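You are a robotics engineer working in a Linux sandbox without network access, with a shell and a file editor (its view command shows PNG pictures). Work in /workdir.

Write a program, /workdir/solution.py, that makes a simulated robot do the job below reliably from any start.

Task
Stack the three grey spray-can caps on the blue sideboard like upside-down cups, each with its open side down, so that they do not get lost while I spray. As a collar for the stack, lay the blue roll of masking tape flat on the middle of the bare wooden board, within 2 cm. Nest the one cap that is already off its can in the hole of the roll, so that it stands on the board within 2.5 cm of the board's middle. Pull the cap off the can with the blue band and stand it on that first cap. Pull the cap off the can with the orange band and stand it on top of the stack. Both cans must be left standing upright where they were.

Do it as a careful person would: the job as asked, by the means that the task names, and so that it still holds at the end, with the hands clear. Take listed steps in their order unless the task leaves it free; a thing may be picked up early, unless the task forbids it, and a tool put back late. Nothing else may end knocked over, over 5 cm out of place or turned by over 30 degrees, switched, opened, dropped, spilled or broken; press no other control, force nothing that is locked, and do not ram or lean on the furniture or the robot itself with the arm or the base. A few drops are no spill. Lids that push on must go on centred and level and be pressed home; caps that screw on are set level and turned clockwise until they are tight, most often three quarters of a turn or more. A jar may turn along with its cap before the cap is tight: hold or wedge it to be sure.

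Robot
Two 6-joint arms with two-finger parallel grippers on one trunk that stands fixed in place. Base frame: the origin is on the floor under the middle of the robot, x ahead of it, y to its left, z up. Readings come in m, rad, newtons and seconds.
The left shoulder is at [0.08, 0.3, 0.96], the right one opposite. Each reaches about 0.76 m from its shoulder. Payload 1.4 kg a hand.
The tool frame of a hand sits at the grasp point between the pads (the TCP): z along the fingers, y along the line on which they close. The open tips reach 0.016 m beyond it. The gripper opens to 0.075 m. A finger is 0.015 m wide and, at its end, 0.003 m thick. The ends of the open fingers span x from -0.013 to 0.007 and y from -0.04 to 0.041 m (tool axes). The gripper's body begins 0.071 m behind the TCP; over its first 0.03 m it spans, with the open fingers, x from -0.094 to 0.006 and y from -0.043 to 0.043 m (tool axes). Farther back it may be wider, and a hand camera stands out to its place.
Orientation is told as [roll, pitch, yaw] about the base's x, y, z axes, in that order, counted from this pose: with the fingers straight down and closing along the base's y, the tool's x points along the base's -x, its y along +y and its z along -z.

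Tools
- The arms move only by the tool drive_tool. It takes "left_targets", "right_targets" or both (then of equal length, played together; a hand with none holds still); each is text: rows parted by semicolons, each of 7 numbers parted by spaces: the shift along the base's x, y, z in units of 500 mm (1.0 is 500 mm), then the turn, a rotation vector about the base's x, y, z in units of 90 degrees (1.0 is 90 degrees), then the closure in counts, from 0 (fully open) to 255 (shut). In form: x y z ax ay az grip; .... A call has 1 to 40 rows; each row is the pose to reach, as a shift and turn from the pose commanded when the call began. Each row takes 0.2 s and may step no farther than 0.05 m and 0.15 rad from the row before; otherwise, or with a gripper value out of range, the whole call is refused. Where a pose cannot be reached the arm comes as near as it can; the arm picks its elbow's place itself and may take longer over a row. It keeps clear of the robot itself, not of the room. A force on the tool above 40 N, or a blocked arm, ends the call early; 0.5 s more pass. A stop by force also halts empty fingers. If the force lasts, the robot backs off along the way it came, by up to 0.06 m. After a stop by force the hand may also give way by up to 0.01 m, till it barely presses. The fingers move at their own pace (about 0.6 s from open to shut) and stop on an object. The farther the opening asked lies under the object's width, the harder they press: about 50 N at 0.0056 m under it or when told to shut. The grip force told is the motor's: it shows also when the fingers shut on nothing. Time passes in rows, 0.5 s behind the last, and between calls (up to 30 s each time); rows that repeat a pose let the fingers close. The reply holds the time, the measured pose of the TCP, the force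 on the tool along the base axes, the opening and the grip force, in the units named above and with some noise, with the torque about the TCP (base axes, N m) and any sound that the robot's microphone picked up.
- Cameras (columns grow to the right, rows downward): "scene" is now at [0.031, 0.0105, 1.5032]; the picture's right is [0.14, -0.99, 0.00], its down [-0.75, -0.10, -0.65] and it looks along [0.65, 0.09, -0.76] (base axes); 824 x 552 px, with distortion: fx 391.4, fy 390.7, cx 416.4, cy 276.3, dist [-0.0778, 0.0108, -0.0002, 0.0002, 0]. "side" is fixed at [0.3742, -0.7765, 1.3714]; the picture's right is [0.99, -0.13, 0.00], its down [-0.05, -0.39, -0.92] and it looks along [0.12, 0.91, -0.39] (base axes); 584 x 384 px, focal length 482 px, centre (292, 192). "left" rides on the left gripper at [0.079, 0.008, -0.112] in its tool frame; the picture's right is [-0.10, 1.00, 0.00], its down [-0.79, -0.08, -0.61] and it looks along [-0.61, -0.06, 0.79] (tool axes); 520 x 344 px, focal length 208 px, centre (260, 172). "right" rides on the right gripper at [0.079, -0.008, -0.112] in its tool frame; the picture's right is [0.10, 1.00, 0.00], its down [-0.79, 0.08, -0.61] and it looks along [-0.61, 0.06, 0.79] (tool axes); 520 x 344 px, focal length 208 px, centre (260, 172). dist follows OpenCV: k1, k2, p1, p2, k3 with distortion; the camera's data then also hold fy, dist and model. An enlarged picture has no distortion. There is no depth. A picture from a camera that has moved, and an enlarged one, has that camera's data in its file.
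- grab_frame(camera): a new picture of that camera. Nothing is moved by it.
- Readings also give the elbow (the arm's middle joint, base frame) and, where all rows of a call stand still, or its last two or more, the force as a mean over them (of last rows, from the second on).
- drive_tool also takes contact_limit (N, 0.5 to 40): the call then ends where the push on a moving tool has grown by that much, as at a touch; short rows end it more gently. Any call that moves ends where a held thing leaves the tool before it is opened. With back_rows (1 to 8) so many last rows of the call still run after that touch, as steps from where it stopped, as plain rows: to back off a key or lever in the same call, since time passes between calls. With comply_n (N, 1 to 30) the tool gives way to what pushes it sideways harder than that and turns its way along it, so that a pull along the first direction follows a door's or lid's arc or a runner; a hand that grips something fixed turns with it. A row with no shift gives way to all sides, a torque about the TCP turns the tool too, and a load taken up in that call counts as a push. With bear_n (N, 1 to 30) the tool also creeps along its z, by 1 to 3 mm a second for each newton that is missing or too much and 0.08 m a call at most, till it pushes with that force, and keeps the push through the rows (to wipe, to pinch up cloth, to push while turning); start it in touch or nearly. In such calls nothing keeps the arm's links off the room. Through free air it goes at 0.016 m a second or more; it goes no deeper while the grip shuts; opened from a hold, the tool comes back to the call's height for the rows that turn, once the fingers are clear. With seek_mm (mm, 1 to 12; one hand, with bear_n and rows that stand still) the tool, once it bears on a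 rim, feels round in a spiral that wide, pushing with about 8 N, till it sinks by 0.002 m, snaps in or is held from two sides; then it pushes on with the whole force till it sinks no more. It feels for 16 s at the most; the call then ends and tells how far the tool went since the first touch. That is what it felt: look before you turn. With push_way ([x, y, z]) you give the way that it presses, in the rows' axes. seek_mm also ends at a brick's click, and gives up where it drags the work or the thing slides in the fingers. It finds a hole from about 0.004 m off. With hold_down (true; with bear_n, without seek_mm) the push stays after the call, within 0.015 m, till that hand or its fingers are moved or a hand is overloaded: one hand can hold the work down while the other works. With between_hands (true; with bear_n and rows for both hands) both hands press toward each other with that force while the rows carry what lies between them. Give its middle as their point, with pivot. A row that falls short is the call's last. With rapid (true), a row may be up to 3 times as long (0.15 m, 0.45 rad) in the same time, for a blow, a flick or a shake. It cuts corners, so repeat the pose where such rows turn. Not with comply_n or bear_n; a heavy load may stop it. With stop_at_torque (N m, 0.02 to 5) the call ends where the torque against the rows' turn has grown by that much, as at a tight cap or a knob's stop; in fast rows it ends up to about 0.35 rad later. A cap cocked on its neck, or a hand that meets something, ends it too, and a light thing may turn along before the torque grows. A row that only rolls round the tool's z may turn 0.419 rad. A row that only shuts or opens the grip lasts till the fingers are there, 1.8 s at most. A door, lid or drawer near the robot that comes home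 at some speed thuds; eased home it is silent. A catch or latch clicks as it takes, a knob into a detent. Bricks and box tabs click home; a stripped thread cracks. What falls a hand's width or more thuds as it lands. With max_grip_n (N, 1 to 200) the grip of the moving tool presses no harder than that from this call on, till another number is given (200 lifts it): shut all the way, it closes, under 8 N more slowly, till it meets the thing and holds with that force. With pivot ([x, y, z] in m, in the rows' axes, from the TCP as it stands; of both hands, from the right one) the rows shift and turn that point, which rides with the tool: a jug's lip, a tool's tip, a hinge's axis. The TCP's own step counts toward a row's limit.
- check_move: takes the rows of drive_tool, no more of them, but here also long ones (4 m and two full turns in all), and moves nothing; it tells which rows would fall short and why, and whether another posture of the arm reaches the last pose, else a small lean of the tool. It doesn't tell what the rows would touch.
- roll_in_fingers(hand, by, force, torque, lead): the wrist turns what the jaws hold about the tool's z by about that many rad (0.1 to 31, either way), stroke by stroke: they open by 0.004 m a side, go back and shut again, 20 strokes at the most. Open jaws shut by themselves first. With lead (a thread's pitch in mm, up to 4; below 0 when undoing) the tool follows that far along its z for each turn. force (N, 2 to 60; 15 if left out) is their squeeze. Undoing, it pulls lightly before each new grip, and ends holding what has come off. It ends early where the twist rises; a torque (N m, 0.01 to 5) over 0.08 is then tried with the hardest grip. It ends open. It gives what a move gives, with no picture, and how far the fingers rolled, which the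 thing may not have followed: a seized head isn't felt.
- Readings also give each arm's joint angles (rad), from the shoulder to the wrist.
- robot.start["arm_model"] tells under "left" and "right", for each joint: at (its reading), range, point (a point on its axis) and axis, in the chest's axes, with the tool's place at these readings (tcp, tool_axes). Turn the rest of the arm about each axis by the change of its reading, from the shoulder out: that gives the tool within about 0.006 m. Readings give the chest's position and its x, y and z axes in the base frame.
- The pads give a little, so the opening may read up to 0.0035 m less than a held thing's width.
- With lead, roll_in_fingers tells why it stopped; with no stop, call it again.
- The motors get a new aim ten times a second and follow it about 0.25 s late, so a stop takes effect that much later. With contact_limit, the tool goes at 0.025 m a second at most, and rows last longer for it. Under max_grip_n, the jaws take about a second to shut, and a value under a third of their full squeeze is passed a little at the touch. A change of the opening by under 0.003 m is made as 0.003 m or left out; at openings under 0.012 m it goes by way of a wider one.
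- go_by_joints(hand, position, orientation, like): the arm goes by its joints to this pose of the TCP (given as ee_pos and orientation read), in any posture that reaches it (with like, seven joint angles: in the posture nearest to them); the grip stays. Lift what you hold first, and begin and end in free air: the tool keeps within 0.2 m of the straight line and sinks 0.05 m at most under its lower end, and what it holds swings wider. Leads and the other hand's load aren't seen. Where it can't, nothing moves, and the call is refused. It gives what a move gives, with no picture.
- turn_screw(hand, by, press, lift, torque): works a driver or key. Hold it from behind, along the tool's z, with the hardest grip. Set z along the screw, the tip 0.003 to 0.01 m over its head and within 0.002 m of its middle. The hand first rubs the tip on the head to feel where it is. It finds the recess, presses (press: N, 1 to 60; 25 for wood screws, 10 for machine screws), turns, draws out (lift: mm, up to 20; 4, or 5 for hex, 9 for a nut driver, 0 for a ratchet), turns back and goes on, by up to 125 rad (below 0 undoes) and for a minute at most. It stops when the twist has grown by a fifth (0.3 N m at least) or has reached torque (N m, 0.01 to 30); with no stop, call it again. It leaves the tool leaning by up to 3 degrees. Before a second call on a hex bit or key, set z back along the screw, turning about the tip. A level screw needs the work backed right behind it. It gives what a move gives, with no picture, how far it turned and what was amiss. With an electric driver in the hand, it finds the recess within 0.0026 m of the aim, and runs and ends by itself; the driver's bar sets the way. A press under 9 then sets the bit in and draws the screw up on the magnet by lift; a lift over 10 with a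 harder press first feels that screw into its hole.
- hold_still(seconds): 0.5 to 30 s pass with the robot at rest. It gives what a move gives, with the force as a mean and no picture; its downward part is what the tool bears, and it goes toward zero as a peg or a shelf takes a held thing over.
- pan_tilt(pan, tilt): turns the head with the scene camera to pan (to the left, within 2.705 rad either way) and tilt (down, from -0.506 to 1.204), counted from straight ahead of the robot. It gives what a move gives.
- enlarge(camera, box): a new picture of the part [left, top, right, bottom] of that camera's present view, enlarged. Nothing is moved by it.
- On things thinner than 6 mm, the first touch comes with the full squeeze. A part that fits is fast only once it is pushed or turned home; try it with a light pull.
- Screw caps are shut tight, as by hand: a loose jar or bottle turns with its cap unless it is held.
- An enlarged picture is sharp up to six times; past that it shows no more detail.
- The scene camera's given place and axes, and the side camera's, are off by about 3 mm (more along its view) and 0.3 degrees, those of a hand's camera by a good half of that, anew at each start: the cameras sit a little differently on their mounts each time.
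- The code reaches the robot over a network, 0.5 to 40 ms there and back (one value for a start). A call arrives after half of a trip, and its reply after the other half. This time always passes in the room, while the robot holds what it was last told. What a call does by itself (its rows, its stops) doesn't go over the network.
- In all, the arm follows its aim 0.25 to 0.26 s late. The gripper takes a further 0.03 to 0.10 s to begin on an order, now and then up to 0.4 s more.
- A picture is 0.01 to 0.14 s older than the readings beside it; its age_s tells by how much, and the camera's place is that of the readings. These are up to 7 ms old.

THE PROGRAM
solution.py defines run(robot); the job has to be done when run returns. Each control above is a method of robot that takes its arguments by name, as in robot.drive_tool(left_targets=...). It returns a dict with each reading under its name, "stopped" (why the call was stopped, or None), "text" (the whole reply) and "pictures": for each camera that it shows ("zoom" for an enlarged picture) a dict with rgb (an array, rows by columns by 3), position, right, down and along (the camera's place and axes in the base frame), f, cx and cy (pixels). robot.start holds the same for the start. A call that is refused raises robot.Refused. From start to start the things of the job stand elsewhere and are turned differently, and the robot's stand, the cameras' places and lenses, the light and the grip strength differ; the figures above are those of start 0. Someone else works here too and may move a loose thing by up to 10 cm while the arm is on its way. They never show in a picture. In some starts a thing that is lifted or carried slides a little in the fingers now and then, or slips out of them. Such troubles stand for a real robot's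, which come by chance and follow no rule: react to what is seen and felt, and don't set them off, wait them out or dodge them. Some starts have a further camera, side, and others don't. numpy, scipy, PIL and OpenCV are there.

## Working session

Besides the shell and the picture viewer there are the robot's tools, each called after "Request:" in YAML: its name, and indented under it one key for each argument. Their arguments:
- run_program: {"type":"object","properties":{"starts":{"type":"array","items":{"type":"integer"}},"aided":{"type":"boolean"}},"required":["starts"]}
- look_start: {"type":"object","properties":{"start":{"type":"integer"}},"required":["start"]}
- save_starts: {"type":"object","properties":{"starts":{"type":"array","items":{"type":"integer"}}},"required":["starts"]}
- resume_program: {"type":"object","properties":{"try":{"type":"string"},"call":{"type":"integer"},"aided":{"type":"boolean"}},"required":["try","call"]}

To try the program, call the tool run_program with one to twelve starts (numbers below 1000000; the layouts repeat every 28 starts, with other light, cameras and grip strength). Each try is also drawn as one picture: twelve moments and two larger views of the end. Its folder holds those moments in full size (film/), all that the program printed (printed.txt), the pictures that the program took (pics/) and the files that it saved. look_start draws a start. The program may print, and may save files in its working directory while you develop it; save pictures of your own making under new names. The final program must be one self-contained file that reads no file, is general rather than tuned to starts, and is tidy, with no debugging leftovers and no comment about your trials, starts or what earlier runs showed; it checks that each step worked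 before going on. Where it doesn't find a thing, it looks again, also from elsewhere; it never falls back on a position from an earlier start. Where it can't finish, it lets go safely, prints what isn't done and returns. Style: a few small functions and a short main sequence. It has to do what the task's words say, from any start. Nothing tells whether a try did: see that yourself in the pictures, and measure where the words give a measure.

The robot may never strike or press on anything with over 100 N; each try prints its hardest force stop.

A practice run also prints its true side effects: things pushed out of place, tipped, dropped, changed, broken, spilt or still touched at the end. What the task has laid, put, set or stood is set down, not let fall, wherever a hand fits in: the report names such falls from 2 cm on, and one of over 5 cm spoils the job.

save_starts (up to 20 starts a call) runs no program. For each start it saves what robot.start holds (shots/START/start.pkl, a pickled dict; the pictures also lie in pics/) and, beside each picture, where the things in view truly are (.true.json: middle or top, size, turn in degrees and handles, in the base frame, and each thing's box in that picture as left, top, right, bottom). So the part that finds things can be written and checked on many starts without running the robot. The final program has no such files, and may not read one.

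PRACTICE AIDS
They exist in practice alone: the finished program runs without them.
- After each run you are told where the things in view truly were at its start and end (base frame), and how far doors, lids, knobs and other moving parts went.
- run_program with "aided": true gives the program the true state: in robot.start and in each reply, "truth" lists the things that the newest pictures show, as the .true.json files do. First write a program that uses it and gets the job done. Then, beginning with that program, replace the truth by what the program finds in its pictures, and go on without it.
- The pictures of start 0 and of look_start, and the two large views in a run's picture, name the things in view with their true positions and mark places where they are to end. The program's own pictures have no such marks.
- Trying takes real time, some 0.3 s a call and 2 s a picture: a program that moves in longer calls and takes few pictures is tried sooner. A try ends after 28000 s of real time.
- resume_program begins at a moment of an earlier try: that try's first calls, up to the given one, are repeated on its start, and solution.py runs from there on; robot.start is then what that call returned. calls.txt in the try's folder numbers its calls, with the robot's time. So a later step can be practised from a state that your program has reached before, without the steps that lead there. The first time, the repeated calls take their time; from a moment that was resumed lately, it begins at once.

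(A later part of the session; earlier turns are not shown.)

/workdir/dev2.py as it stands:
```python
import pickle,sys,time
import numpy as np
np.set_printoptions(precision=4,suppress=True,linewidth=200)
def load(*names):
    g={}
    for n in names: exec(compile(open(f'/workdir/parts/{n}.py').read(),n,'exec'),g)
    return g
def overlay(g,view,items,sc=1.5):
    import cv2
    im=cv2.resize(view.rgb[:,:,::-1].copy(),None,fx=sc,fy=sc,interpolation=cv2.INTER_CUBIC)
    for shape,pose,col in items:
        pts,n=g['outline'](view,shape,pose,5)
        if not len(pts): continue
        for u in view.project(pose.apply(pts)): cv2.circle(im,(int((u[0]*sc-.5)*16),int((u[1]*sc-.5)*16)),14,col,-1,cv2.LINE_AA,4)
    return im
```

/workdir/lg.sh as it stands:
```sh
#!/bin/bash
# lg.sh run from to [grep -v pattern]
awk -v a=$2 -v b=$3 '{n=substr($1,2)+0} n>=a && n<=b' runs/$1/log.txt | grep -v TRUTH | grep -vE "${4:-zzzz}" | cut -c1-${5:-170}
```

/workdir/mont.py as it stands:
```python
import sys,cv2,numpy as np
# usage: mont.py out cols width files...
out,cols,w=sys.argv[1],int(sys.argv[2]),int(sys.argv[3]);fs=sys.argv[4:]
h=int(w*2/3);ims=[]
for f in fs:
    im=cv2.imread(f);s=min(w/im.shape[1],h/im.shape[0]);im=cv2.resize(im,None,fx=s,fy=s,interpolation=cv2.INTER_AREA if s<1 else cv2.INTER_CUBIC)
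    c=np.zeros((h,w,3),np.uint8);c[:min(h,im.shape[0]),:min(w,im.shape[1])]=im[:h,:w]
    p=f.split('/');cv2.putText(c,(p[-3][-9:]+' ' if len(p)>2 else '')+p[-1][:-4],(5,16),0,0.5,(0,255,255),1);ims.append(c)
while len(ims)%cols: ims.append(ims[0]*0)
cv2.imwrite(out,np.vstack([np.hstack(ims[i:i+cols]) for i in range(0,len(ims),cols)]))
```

```bash
cd /workdir && cat harness.py | head -120; grep -nE "Setback|Now|Toss|Tip|job|stacked" runs/063_start17/log.txt | cut -c1-200; echo; grep -nE "Setback|Now|Toss|Tip|job|stacked" runs/063_start6/log.txt | cut -c1-200
```

```text
"""dev only: builds the module from parts and logs what it does"""
import glob,pickle,time,numpy as np,cv2,os
from dev2 import overlay
np.set_printoptions(precision=4,suppress=True,linewidth=200)
def build(robot,verbose=True):
    g={}
    for f in sorted(glob.glob('/workdir/parts/*.py')): exec(compile(open(f).read(),f,'exec'),g)
    os.makedirs('fits',exist_ok=True)
    class R:
        Refused=robot.Refused;start=robot.start;n=0;truth=None;seen=None;known=[];t=0;last=None
        def __getattr__(s,name):
            def call(**k):
                r=getattr(robot,name)(**k);R.n+=1;R.t=r.get('time',R.t);R.last=r
                if r.get('truth'):
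                    R.truth=r['truth'];T=things(R)
                    if T!=R.seen:
                        new=[t for t in T if t not in R.known];R.known+=new;R.seen=T
                        if new:say('    T',*new)
                if r.get('stopped'):say('STOP',r['stopped'])
                for l in r['text'].split('\n'):
                    if 'out of reach' in l or 'short' in l: say('SHORT',l[:150])
                    if 'sound' in l or 'heard' in l: say('SOUND',l)
                return r
            return call
    log=open('log.txt','w')
    def say(*a):
        print('#%d %.0fs'%(R.n,R.t),*a,flush=True,file=log)
        if a[0] in('STOP','TROUBLE') or a[0][:3] in('Set','The') or a[0][0] in 'TN' and a[0]!='TRUTH' or a[0]=='SOUND' and 'pop' not in a[1]:print('#%d'%R.n,*[str(x)[:110] for x in a])
    names={id(v):k for k,v in g.items() if isinstance(v,g['Shape'])}
    names.update({id(s):'TIP%d'%(i+1) for i,s in enumerate(g['CAPS'][1:])})
    fit0=g['fit'];cnt=[0]
    def fit(view,shape,guess,doubt,*a):
        pose,q=fit0(view,shape,guess,doubt,*a);cnt[0]+=1
        tilt=np.degrees(np.arccos(min(1,pose.R[:,2]@guess.R[:,2])))
        say('  fit',names.get(id(shape),'held' if shape.collar is None else 'pile'),'scene' if view.camera.p[2]>1.3 else 'hand',pose.p.round(4),'d',((pose.p-guess.p)*1e3).round(1),'tilt %.1f q %.2f'%(tilt,q))
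        cv2.imwrite('fits/%03d_%03d.jpg'%(R.n,cnt[0]),overlay(g,view,[(shape,guess,(0,0,255)),(shape,pose,(0,255,0))],1.0 if view.size[0]>600 else 1.5))
        return pose,q
    g['fit']=fit
    def wrap(name):
        f=g[name]
        def w(*a,**k):
            say('>',name,*[getattr(x,'name',x) for x in a if isinstance(x,(str,g['Arm']))]);return f(*a,**k)
        g[name]=w
    for n in('look_behind_cans','make_room','shut_on','take_bearings','lay_tape','stack_cap','stack_loose_cap','park','let_go','uncap','pull','set_down','stand_up','recover','carry_can','plan_pull','pull_apart','put_aside','move_can','clear_away','stand_can','hover','tip_over'):
        if n in g: wrap(n)
    A=g['Arm'];s0=A.settle;g0=A.grip
    def settle(self,pose,*a,**k):
        n=R.n;s0(self,pose,*a,**k)
        say('  settle',self.name[0],pose.p.round(3),'yt',np.degrees(g['level_numbers'](pose)[3:]).round(0),'calls',R.n-n,'miss',((self.pose.p-pose.p)*1e3).round(1),'lead',((self.command.p-self.reading.p)*1e3).round(0),'slack %d'%(self.balls(pose)[2]*1e3))
    def grip(self,*a,**k):
        g0(self,*a,**k);say('  grip',self.name[0],a,'->',self.opening,R.last[self.name+'_grasp_force'])
    t0=A.touch_down
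    def touch_down(self,pose,*a,**k):
        n=R.n;t0(self,pose,*a,**k)
        say('  down',self.name[0],'calls',R.n-n,'miss',((self.pose.p-pose.p)*1e3).round(1),'lead',((self.command.p-self.reading.p)*1e3).round(0),'F',R.last[self.name+'_ft_force'])
    A.touch_down=touch_down
    si0=A.sight
    def sight(self,*a,**k):
        r=si0(self,*a,**k)
        if len(a)>2: say('  corr',self.name[0],(self.correction.p*1e3).round(),np.degrees(g['rotvec'](self.correction.R)).round(1))
        return r
    A.sight=sight
    l0=A.learn
    def learn(self,*a):
        l0(self,*a);say('  offsets',self.name[0],np.degrees(self.offsets).round(1))
    A.learn=learn
    r0=g['route']
    def route(arm,goal,*a):
        t=time.process_time();P=r0(arm,goal,*a);c=g['passage_cost'](arm,np.array([g['level_numbers'](p) for p in [arm.pose]+P]))
        say('  route',arm.name[0],goal.p.round(3),np.degrees(g['level_numbers'](goal)[3:]).round(),'n',len(P),'cost %.1f %.1f %.1f'%(c[0],c.max(),c[-1]),'cpu %.1f'%(time.process_time()-t));return P
    g['route']=route;g['print']=say
    d0=g['drive'];g['LOG']=[1]
    def drive(moves,**k):
        try: d0(moves,**k)
        finally:
          if g['LOG'][0] or len(moves)>1:
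            for a in moves: say('    d',a.name[0],a.pose.p.round(4),'yt',np.degrees(g['level_numbers'](a.pose)[3:]).round(1),'lead',((a.command.p-a.reading.p)*1e3).round(0),np.degrees(g['rotvec'](a.command.R@a.reading.R.T)).round(1),'F',R.last.get(a.name+'_ft_force'),a.opening)
    g['drive']=drive
    i0=g['is_seated']
    def is_seated(arm,foot):
        c=arm.pose*arm.held_at;ok=i0(arm,foot);say('SEATED' if ok else 'Not seated',((c.p-foot)*1e3).round(1),np.degrees(np.arccos(c.R[2,2])).round(1));return ok
    g['is_seated']=is_seated
    A.settle=settle;A.grip=grip;g['say']=say;g['RR']=R
    W=g['World'];v0=W.survey
    def survey(self):
        v0(self)
        if self.lost or self.lacks_cap(): return say('LOST',self.lost,self.lacks_cap())
        say('SURVEY board',self.board.p[:2],'tape',self.tape.p,'stack',[c.p for c in self.stack],'loose',[(c.p,g['CAPS'].index(s),round(float(np.degrees(np.arctan2(c.R[1,0],c.R[0,0]))))) for c,s in self.loose.items()],{k:(c.p[:2],bool(self.capped[k])) for k,c in self.cans.items()})
        v=self.view;im=v.rgb[:,:,::-1].copy();im[self.unexplained>0]//=2
        for x,y,r,top in self.clutter:
            a,b=v.project(np.array([[x,y,.8],[x,y,top]])).astype(int);cv2.line(im,tuple(a),tuple(b),(0,255,255),1);cv2.circle(im,tuple(a),2,(0,0,255),-1)
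        cv2.imwrite('fits/%03d_survey.jpg'%R.n,im)
        if R.truth: say('TRUTH',things(R))
    W.survey=survey
    return g,R()
def things(R):
    t=R.truth;t=t['things'] if isinstance(t,dict) else t
    return [(x['name'][:6],x['centre'],x['tilt'])+((x['yaw'],) if x['tilt']>30 else ()) for x in t if x['name'] in('masking tape','bare sample board','lid','spray can')]
91:#63 102s Setback: stopped in row 1 (left hand): the held thing left the tool; the commanded pose is now the measured one.
196:#166 224s Now hidden [0.533 0.212 0.8  ]
414:#215 326s Setback: stopped in row 1 (left hand): the held thing left the tool; the commanded pose is now the measured one.
569:#237 399s Setback: the left hand does not see the thing where it was.
807:#293 520s Setback: the left hand does not see the thing where it was.
987:#336 607s Setback: the left hand does not see the thing where it was.
1308:#364 696s Setback: a cap was not found.
1896:#488 939s Setback: the left hand does not see the thing where it was.
2062:#504 980s Setback: -2 is not a number from 0 to 344.
2389:#532 1085s Setback: a cap was not found.
2562:#552 1156s Setback: the left hand does not see the thing where it was.
2887:#580 1276s Setback: a cap was not found.
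3077:#596 1322s Setback: -2 is not a number from 0 to 344.
3329:#623 1431s Setback: the left hand does not see the thing where it was.
3507:#644 1505s Setback: the left hand does not see the thing where it was.
3809:#673 1616s Setback: the left hand does not see the thing where it was.
3813:#674 1622s The job is not done: a loose cap is not stacked, and the stack has 0 of its three caps.

159:#120 172s Now hidden [0.556 0.211 0.8  ]
480:#148 287s Setback: a cap was not found.
1158:#267 562s Setback: a cap was not found.
1478:#294 657s Setback: a cap was not found.
1804:#321 764s Setback: a cap was not found.
2124:#348 859s Setback: a cap was not found.
2444:#375 944s Setback: a cap was not found.
2764:#402 1039s Setback: a cap was not found.
3084:#429 1152s Setback: a cap was not found.
3404:#456 1264s Setback: a cap was not found.
3794:#544 1450s Setback: there is no clear way for the left arm.
3845:#585 1506s Setback: there is no clear way for the left arm.
3892:#622 1560s Setback: there is no clear way for the left arm.
3943:#671 1623s Setback: there is no clear way for the left arm.
3993:#710 1676s Setback: there is no clear way for the left arm.
4043:#755 1732s Setback: there is no clear way for the left arm.
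4090:#795 1787s Setback: there is no clear way for the left arm.
4139:#836 1843s Setback: there is no clear way for the left arm.
4191:#883 1902s Setback: there is no clear way for the left arm.
4212:#903 1932s The job is not done: a loose cap is not stacked, and the stack has 0 of its three caps.
```

```bash
cd /workdir && ./lg.sh 063_start17 40 240 'fit .* scene' | grep -v ' d [lr] ' | cut -c1-190 | head -230
```

```text
#45 75s SURVEY board [0.6479 0.0093] tape [ 0.4339 -0.0059  0.8   ] stack [] loose [(array([ 0.4556, -0.1215,  0.8   ]), 0, 0)] {'orange': (array([ 0.5132, -0.2577]), Tru
#45 75s > lay_tape
#45 75s > make_room left
#45 75s > shut_on left
#45 75s   route l [ 0.393 -0.033  0.878] [-39.  54.] n 28 cost 0.0 0.1 0.0 cpu 1.3
#47 89s   fit TAPE hand [ 0.4353 -0.0079  0.8004] d [ 1.5 -1.9  0.4] tilt 0.2 q 1.00
#47 89s   corr l [ 2.  0. -2.] [-0.1 -0.2  0.1]
#49 91s   settle l [ 0.404 -0.042  0.849] yt [-39.  54.] calls 2 miss [-0.7 -1.  -0.5] lead [ 2. -0.  1.] slack 96
#50 91s   fit TAPE hand [ 0.4354 -0.0052  0.8011] d [1.5 0.7 1.1] tilt 0.1 q 1.00
#53 94s   settle l [ 0.404 -0.042  0.849] yt [-39.  54.] calls 3 miss [ 0.8 -0.2 -0.3] lead [-2.  0.  5.] slack 97
#54 94s   fit TAPE hand [ 0.4331 -0.0066  0.8001] d [-0.7 -0.7  0.1] tilt 0.0 q 1.00
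#58 97s   settle l [ 0.404 -0.042  0.823] yt [-39.  54.] calls 4 miss [-0.  -0.4 -1.3] lead [-1. -2. -0.] slack 94
#59 97s   fit TAPE hand [ 0.4336 -0.007   0.7995] d [-0.3 -1.  -0.5] tilt 0.2 q 1.00
#60 99s     T ('maskin', [0.438, -0.011, 0.813], 0)
#60 99s   grip l (0.0, 30) -> 0.0185 26.4
#61 99s   fit TAPE hand [ 0.434  -0.0087  0.8002] d [ 0.1 -2.8  0.2] tilt 0.2 q 1.00
#62 101s     T ('maskin', [0.441, -0.01, 0.813], 0)
#63 102s     T ('maskin', [0.442, -0.01, 0.812], 0)
#63 102s STOP stopped in row 1 (left hand): the held thing left the tool; the commanded pose is now the measured one
#63 102s Setback: stopped in row 1 (left hand): the held thing left the tool; the commanded pose is now the measured one.
#63 102s > let_go left
#64 103s   grip l (0.042,) -> 0.0426 0.0
#65 105s > park left
#65 105s   route l [0.3  0.42 1.08] [27. 60.] n 26 cost 0.0 0.0 0.0 cpu 1.4
#66 112s > park right
#74 114s SURVEY board [0.6473 0.0085] tape [ 0.4372 -0.0085  0.8   ] stack [] loose [(array([ 0.4551, -0.122 ,  0.8   ]), 0, 0)] {'orange': (array([ 0.5128, -0.2579]), Tr
#74 114s > lay_tape
#74 114s > make_room left
#74 114s > shut_on left
#74 114s   route l [ 0.396 -0.035  0.878] [-39.  52.] n 27 cost 0.0 0.0 0.0 cpu 1.3
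#76 127s   fit TAPE hand [ 0.439  -0.0101  0.8004] d [ 1.8 -1.7  0.4] tilt 0.2 q 1.00
#76 127s   corr l [ 2.  0. -2.] [-0.1 -0.2  0.1]
#85 135s   settle l [ 0.407 -0.045  0.849] yt [-39.  52.] calls 9 miss [-0.8 -0.7  0.3] lead [ 0. -0.  2.] slack 102
#86 135s   fit TAPE hand [ 0.4383 -0.008   0.8012] d [1.1 0.4 1.2] tilt 0.1 q 1.00
#88 137s   settle l [ 0.407 -0.045  0.823] yt [-39.  52.] calls 2 miss [ 0.   0.2 -1. ] lead [-1.  2. -5.] slack 100
#89 137s   fit TAPE hand [ 0.4378 -0.0079  0.7995] d [ 0.6  0.6 -0.5] tilt 0.3 q 0.95
#90 139s     T ('maskin', [0.443, -0.014, 0.813], 0)
#90 139s   grip l (0.0, 30) -> 0.0195 27.0
#91 139s   fit TAPE hand [ 0.4378 -0.0121  0.8002] d [ 0.6 -3.6  0.2] tilt 0.2 q 0.93
#92 141s     T ('maskin', [0.436, -0.007, 0.827], 3)
#93 142s     T ('maskin', [0.44, -0.012, 0.843], 1)
#94 142s   fit TAPE hand [ 0.4355 -0.0103  0.8316] d [0.1 0.  0.1] tilt 0.1 q 0.95
#94 142s   route l [ 0.585 -0.013  0.88 ] [-31.  52.] n 10 cost 0.2 0.2 0.0 cpu 1.7
#95 146s     T ('maskin', [0.608, 0.025, 0.862], 5)
#96 146s     T ('maskin', [0.608, 0.025, 0.861], 5)
#96 146s   fit TAPE hand [0.6076 0.0244 0.8519] d [ 3.5 -1.3 -1.7] tilt 5.1 q 0.95
#97 146s   fit BOARD hand [0.6523 0.0065 0.802 ] d [ 5.1 -2.   2. ] tilt 0.7 q 1.00
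#97 146s   corr l [ 6. -1. -3.] [ 0.  -0.7 -0. ]
#98 148s     T ('maskin', [0.647, 0.002, 0.848], 0)
#99 148s     T ('maskin', [0.645, 0.003, 0.846], 0)
#100 150s     T ('maskin', [0.643, 0.005, 0.844], 1)
#100 150s   settle l [ 0.609 -0.028  0.859] yt [-31.  48.] calls 3 miss [-0.9  0.   0.2] lead [4. 1. 1.] slack 24
#101 150s   fit TAPE hand [0.6359 0.0087 0.8347] d [-0.1 -0.  -0.2] tilt 0.0 q 0.95
#102 150s   fit BOARD hand [0.6475 0.0099 0.8023] d [0.2 1.4 2.3] tilt 0.5 q 1.00
#103 151s     T ('maskin', [0.644, 0.006, 0.844], 1)
#104 151s     T ('maskin', [0.644, 0.008, 0.838], 1)
#105 152s     T ('maskin', [0.644, 0.008, 0.834], 2)
#106 153s     T ('maskin', [0.648, 0.006, 0.835], 1)
#107 154s     T ('maskin', [0.648, 0.006, 0.831], 1)
#109 155s     T ('maskin', [0.646, 0.007, 0.831], 1)
#110 156s     T ('maskin', [0.645, 0.007, 0.831], 1)
#110 156s   down l calls 8 miss [ 0.  -0.8  1.3] lead [ 3. -1. -1.] F [5.1, -3.4, -0.2]
#110 156s > let_go left
#111 158s     T ('maskin', [0.645, 0.007, 0.83], 0)
#111 158s   grip l (0.042,) -> 0.0416 0.1
#112 160s > park left
#112 160s   route l [0.3  0.42 1.08] [27. 60.] n 31 cost 1.0 1.0 0.0 cpu 1.6
#113 169s > park right
#121 170s SURVEY board [0.6481 0.009 ] tape [0.6402 0.0089 0.818 ] stack [] loose [(array([ 0.4556, -0.1215,  0.8   ]), 0, 0)] {'orange': (array([ 0.5132, -0.2577]), True
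#121 170s > shut_on left
#121 170s   route l [ 0.412 -0.076  0.885] [-47.  54.] n 29 cost 0.0 0.0 0.0 cpu 1.5
#123 184s   fit CAP hand [ 0.4571 -0.126   0.8017] d [ 1.5 -4.4  1.7] tilt 1.1 q 0.96
#123 184s   corr l [ 2.  2. -2.] [ 0.1  1.  -0.2]
#130 190s   settle l [ 0.433 -0.097  0.857] yt [-47.  54.] calls 7 miss [ 0.1 -0.2 -0.3] lead [ 3. -0.  3.] slack 124
#131 190s   fit CAP hand [ 0.4581 -0.1217  0.8017] d [ 2.5 -0.2  1.7] tilt 0.6 q 0.96
#132 191s   settle l [ 0.433 -0.097  0.857] yt [-47.  54.] calls 1 miss [-0.8 -0.5 -0.2] lead [ 3. -0.  3.] slack 127
#133 191s   fit CAP hand [ 0.456  -0.1203  0.8   ] d [0.4 1.2 0. ] tilt 0.5 q 0.96
#138 195s   settle l [ 0.454 -0.119  0.845] yt [-47.  54.] calls 5 miss [ 1.   0.1 -0.3] lead [ 0.  2. -2.] slack 117
#139 195s   fit CAP hand [ 0.4561 -0.1226  0.8029] d [ 0.6 -1.1  2.9] tilt 4.4 q 0.90
#146 201s   settle l [ 0.454 -0.119  0.845] yt [-47.  54.] calls 7 miss [ 0.5  0.7 -0.8] lead [ 1. -0.  7.] slack 122
#147 201s   fit CAP hand [ 0.453  -0.1205  0.7989] d [-2.6  1.1 -1.1] tilt 3.9 q 0.89
#148 202s   grip l (0.0, 15) -> 0.062 12.8
#149 202s   fit held hand [ 0.4559 -0.1212  0.7999] d [ 0.3  0.3 -0.1] tilt 0.3 q 0.81
#150 204s     T ('lid', [0.459, -0.122, 0.857], 0)
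#151 204s   fit held hand [ 0.4544 -0.1188  0.8313] d [0.1 0.1 0.1] tilt 0.2 q 0.93
#151 204s   route l [0.531 0.215 0.88 ] [-46.  57.] n 22 cost 0.0 2.8 2.8 cpu 1.5
#152 210s     T ('lid', [0.534, 0.209, 0.854], 1)
#153 211s     T ('lid', [0.534, 0.212, 0.854], 1)
#154 212s     T ('lid', [0.537, 0.212, 0.855], 1)
#155 213s     T ('lid', [0.535, 0.213, 0.853], 1)
#156 214s     T ('lid', [0.535, 0.212, 0.851], 1)
#157 214s     T ('lid', [0.535, 0.212, 0.846], 1)
#158 215s     T ('lid', [0.535, 0.212, 0.844], 1)
#159 216s     T ('lid', [0.536, 0.212, 0.843], 1)
#161 217s     T ('lid', [0.537, 0.212, 0.843], 1)
#162 218s     T ('lid', [0.539, 0.211, 0.843], 2)
#164 220s     T ('lid', [0.538, 0.212, 0.843], 1)
#164 220s   down l calls 12 miss [ 3.2 -0.5 17.3] lead [-4.  0. -4.] F [2.3, -0.6, -0.8]
#164 220s > let_go left
#165 221s     T ('lid', [0.538, 0.212, 0.835], 18) ('spray ', [0.443, 0.171, 0.89], 1) ('lid', [0.442, 0.17, 0.974], 1)
#165 221s   grip l (0.075,) -> 0.0742 0.0
#166 224s     T ('spray ', [0.442, 0.175, 0.889], 0) ('lid', [0.442, 0.175, 0.973], 0)
#166 224s Now hidden [0.533 0.212 0.8  ]
#166 224s > park left
#166 224s   route l [0.3  0.42 1.08] [27. 60.] n 22 cost 1.0 1.0 0.0 cpu 1.2
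#167 230s > park right
#178 231s LOST [] True
#178 231s > look_behind_cans
#178 231s   route l [0.36 0.4  1.06] [-34.  40.] n 14 cost 0.0 0.4 0.4 cpu 1.3
#181 274s   fit CAP hand [0.5408 0.2018 0.7995] d [-4.2 -3.2 -0.5] tilt 0.0 q 0.40
#181 274s   fit TIP3 hand [0.5362 0.2041 0.8001] d [-8.8 -0.9  0.1] tilt 0.0 q 0.30
#181 274s   fit TIP3 hand [0.5228 0.2106 0.7996] d [-22.2   5.6  -0.4] tilt 0.0 q 0.34
#181 274s   fit TIP3 hand [0.5236 0.2089 0.7996] d [-21.4   3.9  -0.4] tilt 0.0 q 0.32
#181 274s   fit TIP3 hand [0.519  0.2163 0.7995] d [-26.   11.3  -0.5] tilt 0.0 q 0.30
#181 274s   fit TIP3 hand [0.5405 0.2113 0.8   ] d [-4.5  6.3 -0. ] tilt 0.0 q 0.17
#181 274s   fit TIP3 hand [0.5359 0.2089 0.8001] d [-9.1  3.9  0.1] tilt 0.0 q 0.29
#181 274s   fit TIP3 hand [0.5357 0.2088 0.8   ] d [-9.3  3.8 -0. ] tilt 0.0 q 0.31
#181 274s   fit TIP3 hand [0.5293 0.2079 0.7999] d [-15.7   2.9  -0.1] tilt 0.0 q 0.35
#181 274s   fit TIP3 hand [0.529  0.2075 0.7998] d [-16.    2.5  -0.2] tilt 0.0 q 0.43
#181 274s   fit TIP3 hand [0.5289 0.2075 0.7997] d [-16.1   2.5  -0.3] tilt 0.0 q 0.42
#181 274s   fit TIP3 hand [0.5434 0.2093 0.8001] d [-1.6  4.3  0.1] tilt 0.0 q 0.31
#181 274s   fit TIP3 hand [0.5356 0.2132 0.8   ] d [-9.4  8.2 -0. ] tilt 0.0 q 0.28
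#181 274s   fit TIP3 hand [0.5394 0.2029 0.7999] d [-5.6 -2.1 -0.1] tilt 0.0 q 0.30
#181 274s   fit TIP3 hand [0.5345 0.2039 0.7996] d [-10.5  -1.1  -0.4] tilt 0.0 q 0.24
#181 274s   fit TIP3 hand [0.5293 0.2103 0.7995] d [-15.7   5.3  -0.5] tilt 0.0 q 0.25
#181 274s   fit TIP3 hand [0.5197 0.2172 0.7998] d [-25.3  12.2  -0.2] tilt 0.0 q 0.27
#181 274s   fit TIP3 hand [0.5374 0.2111 0.8   ] d [-7.6  6.1 -0. ] tilt 0.0 q 0.20
#181 274s   fit TIP3 hand [0.5375 0.2111 0.8   ] d [-7.5  6.1 -0. ] tilt 0.0 q 0.29
#181 274s   fit TIP3 hand [0.5301 0.2108 0.7999] d [-14.9   5.8  -0.1] tilt 0.0 q 0.36
#181 274s   fit TIP3 hand [0.53   0.2106 0.7999] d [-15.    5.6  -0.1] tilt 0.0 q 0.39
#181 274s   fit TIP3 hand [0.5277 0.2103 0.7999] d [-17.3   5.3  -0.1] tilt 0.0 q 0.51
#181 274s   fit TIP3 hand [0.5256 0.2118 0.7993] d [-19.4   6.8  -0.7] tilt 0.0 q 0.50
#181 274s   fit TIP3 hand [0.5344 0.2117 0.7999] d [-10.6   6.7  -0.1] tilt 0.0 q 0.26
#181 274s   fit TIP3 hand [0.5329 0.2143 0.7999] d [-12.1   9.3  -0.1] tilt 0.0 q 0.26
#182 274s   fit CAP hand [0.4241 0.3997 0.8   ] d [ 4.1 -5.3  0. ] tilt 0.0 q 0.16
#182 274s   fit TIP3 hand [0.4297 0.4129 0.8001] d [9.7 7.9 0.1] tilt 0.0 q 0.27
#182 274s   fit TIP3 hand [0.4276 0.4111 0.8   ] d [7.6 6.1 0. ] tilt 0.0 q 0.23
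#182 274s   fit TIP3 hand [0.423  0.4083 0.8   ] d [3.  3.3 0. ] tilt 0.0 q 0.36
#182 274s   fit TIP3 hand [0.4149 0.4031 0.8   ] d [-5.1 -1.9 -0. ] tilt 0.0 q 0.33
#182 274s   fit TIP3 hand [0.4055 0.3934 0.8   ] d [-14.5 -11.6  -0. ] tilt 0.0 q 0.46
#182 274s   fit TIP3 hand [0.4029 0.3908 0.8   ] d [-17.1 -14.2  -0. ] tilt 0.0 q 0.55
#182 274s   fit TIP3 hand [0.4333 0.4174 0.8001] d [13.3 12.4  0.1] tilt 0.0 q 0.24
#182 274s   fit TIP3 hand [0.431  0.4171 0.8001] d [11.  12.1  0.1] tilt 0.0 q 0.24
#182 274s   fit TIP3 hand [0.43   0.4082 0.8001] d [10.   3.2  0.1] tilt 0.0 q 0.20
#182 274s   fit TIP3 hand [0.4307 0.409  0.8001] d [10.7  4.   0.1] tilt 0.0 q 0.20
#182 274s   fit TIP3 hand [0.4281 0.4085 0.8001] d [8.1 3.5 0.1] tilt 0.0 q 0.14
#182 274s   fit TIP3 hand [0.4062 0.3882 0.8   ] d [-13.8 -16.8  -0. ] tilt 0.0 q 0.24
#182 274s   fit TIP3 hand [0.4325 0.4132 0.8001] d [12.5  8.2  0.1] tilt 0.0 q 0.22
#182 274s   fit TIP3 hand [0.422  0.4084 0.8   ] d [2.  3.4 0. ] tilt 0.0 q 0.31
#182 274s   fit TIP3 hand [0.418  0.4052 0.8   ] d [-2.   0.2 -0. ] tilt 0.0 q 0.32
#182 274s   fit TIP3 hand [0.4094 0.3976 0.8   ] d [-10.6  -7.4  -0. ] tilt 0.0 q 0.44
#182 274s   fit TIP3 hand [0.4061 0.3942 0.8   ] d [-13.9 -10.8  -0. ] tilt 0.0 q 0.53
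#182 274s   fit TIP3 hand [0.4032 0.3923 0.7999] d [-16.8 -12.7  -0.1] tilt 0.0 q 0.55
#182 274s   fit TIP3 hand [0.436  0.4195 0.8001] d [16.  14.5  0.1] tilt 0.0 q 0.21
#182 274s   fit TIP3 hand [0.4291 0.419  0.8   ] d [ 9.1 14.   0. ] tilt 0.0 q 0.29
#182 274s   fit TIP3 hand [0.4283 0.4104 0.8001] d [8.3 5.4 0.1] tilt 0.0 q 0.18
#182 274s   fit TIP3 hand [0.4248 0.409  0.8001] d [4.8 4.  0.1] tilt 0.0 q 0.20
#182 274s   fit TIP3 hand [0.4089 0.3962 0.8   ] d [-11.1  -8.8  -0. ] tilt 0.0 q 0.22
#182 274s   fit TIP3 hand [0.4031 0.389  0.7999] d [-16.9 -16.   -0.1] tilt 0.0 q 0.29
#183 274s   fit CAP hand [0.467  0.3508 0.8001] d [ 12.  -14.2   0.1] tilt 0.0 q 0.59
#183 274s   fit TIP3 hand [0.4599 0.3461 0.7998] d [  4.9 -18.9  -0.2] tilt 0.0 q 0.33
#183 274s   fit TIP3 hand [0.4602 0.3464 0.7995] d [  5.2 -18.6  -0.5] tilt 0.0 q 0.31
#183 274s   fit TIP3 hand [0.4663 0.3546 0.8001] d [ 11.3 -10.4   0.1] tilt 0.0 q 0.29
#183 274s   fit TIP3 hand [0.4552 0.3581 0.8002] d [ 0.2 -6.9  0.2] tilt 0.0 q 0.38
#183 274s   fit TIP3 hand [0.4631 0.3539 0.8   ] d [  8.1 -11.1   0. ] tilt 0.0 q 0.30
#183 274s   fit TIP3 hand [0.4508 0.3583 0.7997] d [-4.2 -6.7 -0.3] tilt 0.0 q 0.37
#183 274s   fit TIP3 hand [0.4675 0.3568 0.8   ] d [12.5 -8.2  0. ] tilt 0.0 q 0.26
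#183 274s   fit TIP3 hand [0.4683 0.3603 0.8003] d [13.3 -4.7  0.3] tilt 0.0 q 0.21
#183 274s   fit TIP3 hand [0.4625 0.3602 0.8002] d [ 7.5 -4.8  0.2] tilt 0.0 q 0.24
#183 274s   fit TIP3 hand [0.4591 0.3584 0.8001] d [ 4.1 -6.6  0.1] tilt 0.0 q 0.32
#183 274s   fit TIP3 hand [0.4589 0.3546 0.7998] d [  3.9 -10.4  -0.2] tilt 0.0 q 0.41
#183 274s   fit TIP3 hand [0.4591 0.357  0.8004] d [ 4.1 -8.   0.4] tilt 0.0 q 0.25
#183 274s   fit TIP3 hand [0.4621 0.3471 0.8001] d [  7.1 -17.9   0.1] tilt 0.0 q 0.26
#183 274s   fit TIP3 hand [0.4662 0.3607 0.8007] d [11.2 -4.3  0.7] tilt 0.0 q 0.26
#183 274s   fit TIP3 hand [0.4687 0.3547 0.8004] d [ 13.7 -10.3   0.4] tilt 0.0 q 0.32
#183 274s   fit TIP3 hand [0.4498 0.3596 0.8   ] d [-5.2 -5.4 -0. ] tilt 0.0 q 0.30
#183 274s   fit TIP3 hand [0.4532 0.3615 0.8   ] d [-1.8 -3.5 -0. ] tilt 0.0 q 0.29
#183 274s   fit TIP3 hand [0.4749 0.348  0.8001] d [ 19.9 -17.    0.1] tilt 0.0 q 0.39
#183 274s   fit TIP3 hand [0.4769 0.3526 0.7994] d [ 21.9 -12.4  -0.6] tilt 0.0 q 0.36
#183 274s   fit TIP3 hand [0.4663 0.3627 0.8003] d [11.3 -2.3  0.3] tilt 0.0 q 0.31
#183 274s   fit TIP3 hand [0.4601 0.3622 0.7996] d [ 5.1 -2.8 -0.4] tilt 0.0 q 0.33
#183 274s   fit TIP3 hand [0.4564 0.361  0.7995] d [ 1.4 -4.  -0.5] tilt 0.0 q 0.43
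#183 274s   fit TIP3 hand [0.4569 0.3564 0.799 ] d [ 1.9 -8.6 -1. ] tilt 0.0 q 0.51
#183 274s   fit TIP3 hand [0.4517 0.3537 0.7994] d [ -3.3 -11.3  -0.6] tilt 0.0 q 0.36
#183 274s > park left
#183 274s   route l [0.3  0.42 1.08] [27. 60.] n 14 cost 0.4 0.4 0.0 cpu 1.6
#186 298s > stack_loose_cap
#186 298s > make_room left
#186 298s > shut_on left
#186 298s   route l [0.42  0.309 0.885] [42. 54.] n 13 cost 0.0 0.3 0.3 cpu 1.4
#188 303s   fit CAP hand [0.4759 0.3653 0.7997] d [ 8.8 14.5 -0.3] tilt 4.3 q 0.66
#188 303s   corr l [  1.  -3. -12.] [ 0.7  4.2 -0.9]
#194 309s   settle l [0.443 0.329 0.857] yt [42. 54.] calls 6 miss [-0.  -0.  -0.7] lead [1. 1. 4.] slack 66
#195 309s   fit CAP hand [0.4688 0.3535 0.8015] d [1.7 2.8 1.5] tilt 0.2 q 0.94
#200 312s   settle l [0.443 0.329 0.857] yt [42. 54.] calls 5 miss [-0.1 -0.5  0.2] lead [-2.  1. -4.] slack 66
#201 312s   fit CAP hand [0.4664 0.3502 0.7993] d [-0.6 -0.5 -0.7] tilt 1.3 q 0.92
#203 314s   settle l [0.465 0.349 0.845] yt [42. 54.] calls 2 miss [-0.3 -0.2 -0.1] lead [ 3.  1. -2.] slack 74
#204 314s   fit CAP hand [0.4673 0.3507 0.8042] d [ 0.3 -0.1  4.2] tilt 1.6 q 0.84
#208 318s   settle l [0.465 0.349 0.845] yt [42. 54.] calls 4 miss [-0.7  0.1  0.1] lead [-1. -0.  1.] slack 77
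#209 318s   fit CAP hand [0.467  0.3503 0.8001] d [-0.1 -0.5  0.1] tilt 0.9 q 0.79
#210 320s   grip l (0.0, 15) -> 0.0611 15.0
#211 320s   fit held hand [0.4594 0.345  0.8   ] d [-7.7 -5.8  0. ] tilt 0.7 q 0.81
#214 322s   fit held hand [0.4612 0.3483 0.8365] d [-1.1  4.9 -1.6] tilt 5.3 q 0.56
#214 322s   fit held hand [0.4613 0.3483 0.8374] d [ 7.1 12.2 -3.8] tilt 7.9 q 0.55
#214 322s   fit held hand [0.4621 0.3492 0.8442] d [-8.7 -1.7  6.4] tilt 5.6 q 0.42
#214 322s   fit held hand [0.4535 0.331  0.854 ] d [6.7 1.4 7. ] tilt 3.2 q 0.38
#214 322s   fit held hand [0.4859 0.3662 0.8378] d [ 6.8  8.  -2.5] tilt 1.9 q 0.31
#214 322s No toss
#214 322s > stack_cap left
#214 322s   route l [0.57  0.032 0.92 ] [-22.  58.] n 39 cost 33.3 33.3 0.1 cpu 1.6
#215 326s STOP stopped in row 1 (left hand): the held thing left the tool; the commanded pose is now the measured one
#215 326s Setback: stopped in row 1 (left hand): the held thing left the tool; the commanded pose is now the measured one.
#215 326s > let_go left
#216 327s   grip l (0.075,) -> 0.0749 0.1
#217 330s > park left
#217 330s   route l [0.3  0.42 1.08] [27. 60.] n 12 cost 0.0 0.0 0.0 cpu 1.4
#218 335s > park right
#229 336s LOST [] True
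#229 336s > look_behind_cans
#229 336s   route r [ 0.36 -0.4   1.06] [34. 40.] n 14 cost 0.0 0.4 0.4 cpu 1.5
#232 380s   fit CAP hand [0.542  0.2499 0.8   ] d [-3.  -0.1  0. ] tilt 0.0 q 0.57
#232 380s   fit TIP3 hand [0.5321 0.2346 0.7993] d [-12.9 -15.4  -0.7] tilt 0.0 q 0.59
#232 380s   fit TIP3 hand [0.5289 0.2339 0.7993] d [-16.1 -16.1  -0.7] tilt 0.0 q 0.51
#232 380s   fit TIP3 hand [0.5369 0.2314 0.7996] d [ -8.1 -18.6  -0.4] tilt 0.0 q 0.48
#232 380s   fit TIP3 hand [0.5223 0.2254 0.7992] d [-22.7 -24.6  -0.8] tilt 0.0 q 0.47
#232 380s   fit TIP3 hand [0.5322 0.2286 0.7993] d [-12.8 -21.4  -0.7] tilt 0.0 q 0.54
#232 380s   fit TIP3 hand [0.5343 0.2371 0.7996] d [-10.7 -12.9  -0.4] tilt 0.0 q 0.45
#232 380s   fit TIP3 hand [0.5386 0.2365 0.7994] d [ -6.4 -13.5  -0.6] tilt 0.0 q 0.37
#232 380s   fit TIP3 hand [0.5307 0.2413 0.7997] d [-14.3  -8.7  -0.3] tilt 0.0 q 0.38
#232 380s   fit TIP3 hand [0.5302 0.2384 0.7995] d [-14.8 -11.6  -0.5] tilt 0.0 q 0.44
```

```bash
cd /workdir && ls runs/063_start6/ runs/063_start6/pics | head -60; sed -n 118,135p runs/063_start6/calls.txt | cut -c1-200; grep -n "offsets\|look_behind\|Now\|T (" runs/063_start6/log.txt | head -40 | cut -c1-220; cat runs/063_start6/pics/$(ls runs/063_start6/pics | grep left.json | tail -1)
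```

```text
runs/063_start6/:
calls.txt
film
film.png
fits
log.txt
pics
printed.txt
solution.py

runs/063_start6/pics:
000_left.json
000_left.png
000_right.json
000_right.png
000_scene.json
000_scene.png
000_side.json
000_side.png
002_left.json
002_left.png
003_right.json
003_right.png
006_scene.json
006_scene.png
007_zoom.json
007_zoom.png
008_zoom.json
008_zoom.png
009_zoom.json
009_zoom.png
010_zoom.json
010_zoom.png
011_zoom.json
011_zoom.png
012_zoom.json
012_zoom.png
015_left.json
015_left.png
017_left.json
017_left.png
020_left.json
020_left.png
025_right.json
025_right.png
027_right.json
027_right.png
030_right.json
030_right.png
032_right.json
032_right.png
036_scene.json
036_scene.png
037_zoom.json
037_zoom.png
038_zoom.json
038_zoom.png
039_zoom.json
039_zoom.png
040_zoom.json
118 168.1 s drive_tool
119 169.0 s drive_tool
120 171.9 s drive_tool
121 178.4 s drive_tool
122 179.5 s pan_tilt
123 179.5 s grab_frame
124 180.9 s enlarge
125 181.4 s enlarge
126 181.7 s enlarge
127 182.5 s enlarge
128 183.1 s enlarge
129 183.6 s enlarge
130 192.0 s enlarge
131 200.9 s enlarge
132 209.8 s enlarge
133 223.1 s drive_tool
134 223.1 s grab_frame
135 223.4 s enlarge
1:#1 4s     T ('maskin', [0.423, 0.005, 0.812], 0) ('bare s', [0.691, 0.03, 0.809], 0) ('lid', [0.46, -0.102, 0.826], 0) ('spray ', [0.445, 0.166, 0.889], 0) ('lid', [0.445, 0.166, 0.973], 0) ('spray ', [0.495, -0.202, 0
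21:#13 18s   offsets l [ 0.5 -0.3  0.5  1.7 -0.4 -1.4]
24:#15 21s   offsets l [ 0.5 -0.1  0.4  1.5 -0.4 -1.7]
27:#17 27s   offsets l [ 0.3 -0.3  0.6  1.3 -0.6 -2. ]
32:#20 41s   offsets r [-0.4  0.8  0.1  1.4  0.5  1.2]
35:#22 46s   offsets r [-0.5  0.9 -0.4  1.8  0.2  1.1]
38:#24 51s   offsets r [-0.7  1.1 -0.5  1.8 -0.1  0.9]
41:#26 56s   offsets r [-0.6  1.  -0.5  1.8  0.   1.2]
80:#53 92s     T ('maskin', [0.426, 0.002, 0.813], 0)
83:#55 93s     T ('maskin', [0.416, 0.012, 0.826], 4)
84:#56 95s     T ('maskin', [0.425, 0.001, 0.844], 1)
87:#58 100s     T ('maskin', [0.652, 0.043, 0.865], 2)
91:#61 102s     T ('maskin', [0.682, 0.029, 0.846], 0)
95:#64 103s     T ('maskin', [0.684, 0.03, 0.843], 1)
96:#65 104s     T ('maskin', [0.685, 0.031, 0.844], 1)
97:#66 104s     T ('maskin', [0.684, 0.032, 0.84], 1)
98:#67 105s     T ('maskin', [0.683, 0.032, 0.839], 1)
99:#68 106s     T ('maskin', [0.682, 0.031, 0.832], 1)
100:#69 107s     T ('maskin', [0.682, 0.03, 0.832], 1)
101:#70 107s     T ('maskin', [0.685, 0.03, 0.832], 1)
102:#71 108s     T ('maskin', [0.687, 0.029, 0.832], 1)
103:#72 109s     T ('maskin', [0.687, 0.028, 0.832], 1)
106:#73 110s     T ('maskin', [0.687, 0.028, 0.83], 0)
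133:#97 146s     T ('lid', [0.46, -0.103, 0.826], 0)
136:#99 148s     T ('lid', [0.458, -0.101, 0.849], 1)
137:#100 148s     T ('lid', [0.459, -0.102, 0.858], 1)
140:#102 156s     T ('lid', [0.558, 0.211, 0.854], 1)
141:#103 156s     T ('lid', [0.559, 0.211, 0.854], 1)
142:#104 157s     T ('lid', [0.562, 0.209, 0.856], 1)
143:#105 158s     T ('lid', [0.561, 0.209, 0.856], 0)
144:#106 159s     T ('lid', [0.56, 0.21, 0.853], 0)
145:#107 160s     T ('lid', [0.559, 0.21, 0.85], 1)
146:#108 160s     T ('lid', [0.559, 0.212, 0.845], 1)
147:#109 161s     T ('lid', [0.561, 0.212, 0.843], 1)
148:#110 162s     T ('lid', [0.56, 0.212, 0.84], 1)
149:#111 163s     T ('lid', [0.56, 0.212, 0.837], 1)
150:#112 163s     T ('lid', [0.56, 0.21, 0.833], 0)
151:#113 164s     T ('lid', [0.56, 0.211, 0.832], 0)
152:#114 165s     T ('lid', [0.56, 0.211, 0.829], 1)
153:#115 166s     T ('lid', [0.56, 0.211, 0.826], 0)
{"position": [0.3782, 0.1973, 0.851], "right": [-0.49, 0.8653, 0.1057], "down": [-0.3935, -0.3278, 0.8589], "along": [0.7778, 0.3792, 0.5011], "f": 207.5, "cx": 260.0, "cy": 172.0, "age_s": 0.033}
```

```bash
cd /workdir && cd runs/063_start6/pics && ls | sed -n 150,215p | tr '\n' ' '; for f in 136_left 137_zoom 138_zoom 139_zoom; do echo; echo $f; cat $f.json 2>/dev/null; python3 -c "import cv2;print(cv2.imread('$f.png').shape)"; done
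```

```text
168_zoom.png 170_zoom.json 170_zoom.png 174_scene.json 174_scene.png 176_scene.json 176_scene.png 177_zoom.json 177_zoom.png 178_zoom.json 178_zoom.png 179_zoom.json 179_zoom.png 180_zoom.json 180_zoom.png 181_zoom.json 181_zoom.png 182_zoom.json 182_zoom.png 183_zoom.json 183_zoom.png 184_zoom.json 184_zoom.png 186_zoom.json 186_zoom.png 189_right.json 189_right.png 190_zoom.json 190_zoom.png 191_zoom.json 191_zoom.png 192_zoom.json 192_zoom.png 193_zoom.json 193_zoom.png 197_left.json 197_left.png 198_zoom.json 198_zoom.png 199_zoom.json 199_zoom.png 201_zoom.json 201_zoom.png 202_zoom.json 202_zoom.png 206_scene.json 206_scene.png 208_left.json 208_left.png 213_left.json 213_left.png 215_left.json 215_left.png 218_left.json 218_left.png 222_left.json 222_left.png 224_left.json 224_left.png 226_left.json 226_left.png 229_left.json 229_left.png 232_left.json 232_left.png 233_left.json 
136_left

137_zoom

138_zoom

139_zoom[ WARN:0@0.019] global loadsave.cpp:275 findDecoder imread_('136_left.png'): can't open/read file: check file path/integrity
Traceback (most recent call last):
  File "<string>", line 1, in <module>
    import cv2;print(cv2.imread('136_left.png').shape)
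                     ^^^^^^^^^^^^^^^^^^^^^^^^^^^^^^^^
AttributeError: 'NoneType' object has no attribute 'shape'
[ WARN:0@0.013] global loadsave.cpp:275 findDecoder imread_('137_zoom.png'): can't open/read file: check file path/integrity
Traceback (most recent call last):
  File "<string>", line 1, in <module>
    import cv2;print(cv2.imread('137_zoom.png').shape)
                     ^^^^^^^^^^^^^^^^^^^^^^^^^^^^^^^^
AttributeError: 'NoneType' object has no attribute 'shape'
[ WARN:0@0.011] global loadsave.cpp:275 findDecoder imread_('138_zoom.png'): can't open/read file: check file path/integrity
Traceback (most recent call last):
  File "<string>", line 1, in <module>
    import cv2;print(cv2.imread('138_zoom.png').shape)
                     ^^^^^^^^^^^^^^^^^^^^^^^^^^^^^^^^
AttributeError: 'NoneType' object has no attribute 'shape'
[ WARN:0@0.017] global loadsave.cpp:275 findDecoder imread_('139_zoom.png'): can't open/read file: check file path/integrity
Traceback (most recent call last):
  File "<string>", line 1, in <module>
    import cv2;print(cv2.imread('139_zoom.png').shape)
                     ^^^^^^^^^^^^^^^^^^^^^^^^^^^^^^^^
AttributeError: 'NoneType' object has no attribute 'shape'
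```

```bash
cd /workdir/runs/063_start6/pics && for f in 189_right 190_zoom 191_zoom 197_left 198_zoom; do echo; echo $f; cat $f.json 2>/dev/null; python3 -c "import cv2;print(cv2.imread('$f.png').shape)"; done; cd /workdir; python3 mont.py /tmp/m.png 3 520 runs/063_start6/pics/{189_right,190_zoom,191_zoom,192_zoom,197_left,198_zoom,199_zoom,201_zoom,202_zoom}.png
```

```text
189_right
{"position": [0.2586, -0.4817, 1.0961], "right": [-0.6329, 0.7661, -0.1121], "down": [0.0813, 0.2098, 0.9744], "along": [0.7699, 0.6076, -0.1951], "f": 207.5, "cx": 260.0, "cy": 172.0, "age_s": 0.049}(344, 520, 3)

190_zoom
{"position": [0.2588, -0.4815, 1.0961], "right": [-0.6335, 0.7657, -0.1116], "down": [0.0814, 0.2095, 0.9744], "along": [0.7694, 0.6082, -0.1951], "f": 562.1, "cx": -21.7, "cy": 268.2, "age_s": 0.026}(344, 520, 3)

191_zoom
{"position": [0.2589, -0.4816, 1.0962], "right": [-0.6336, 0.7656, -0.1121], "down": [0.0811, 0.2099, 0.9744], "along": [0.7694, 0.6082, -0.1951], "f": 562.1, "cx": -27.1, "cy": 251.9, "age_s": 0.051}(344, 520, 3)

197_left
{"position": [0.2623, 0.4859, 1.0949], "right": [0.6395, 0.7613, 0.1073], "down": [0.0835, -0.2075, 0.9746], "along": [0.7643, -0.6143, -0.1962], "f": 207.5, "cx": 260.0, "cy": 172.0, "age_s": 0.046}(344, 520, 3)

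198_zoom
{"position": [0.2625, 0.486, 1.0953], "right": [0.6393, 0.7614, 0.1076], "down": [0.0832, -0.2075, 0.9746], "along": [0.7644, -0.6142, -0.196], "f": 562.1, "cx": 306.0, "cy": 403.6, "age_s": 0.039}(344, 520, 3)
```

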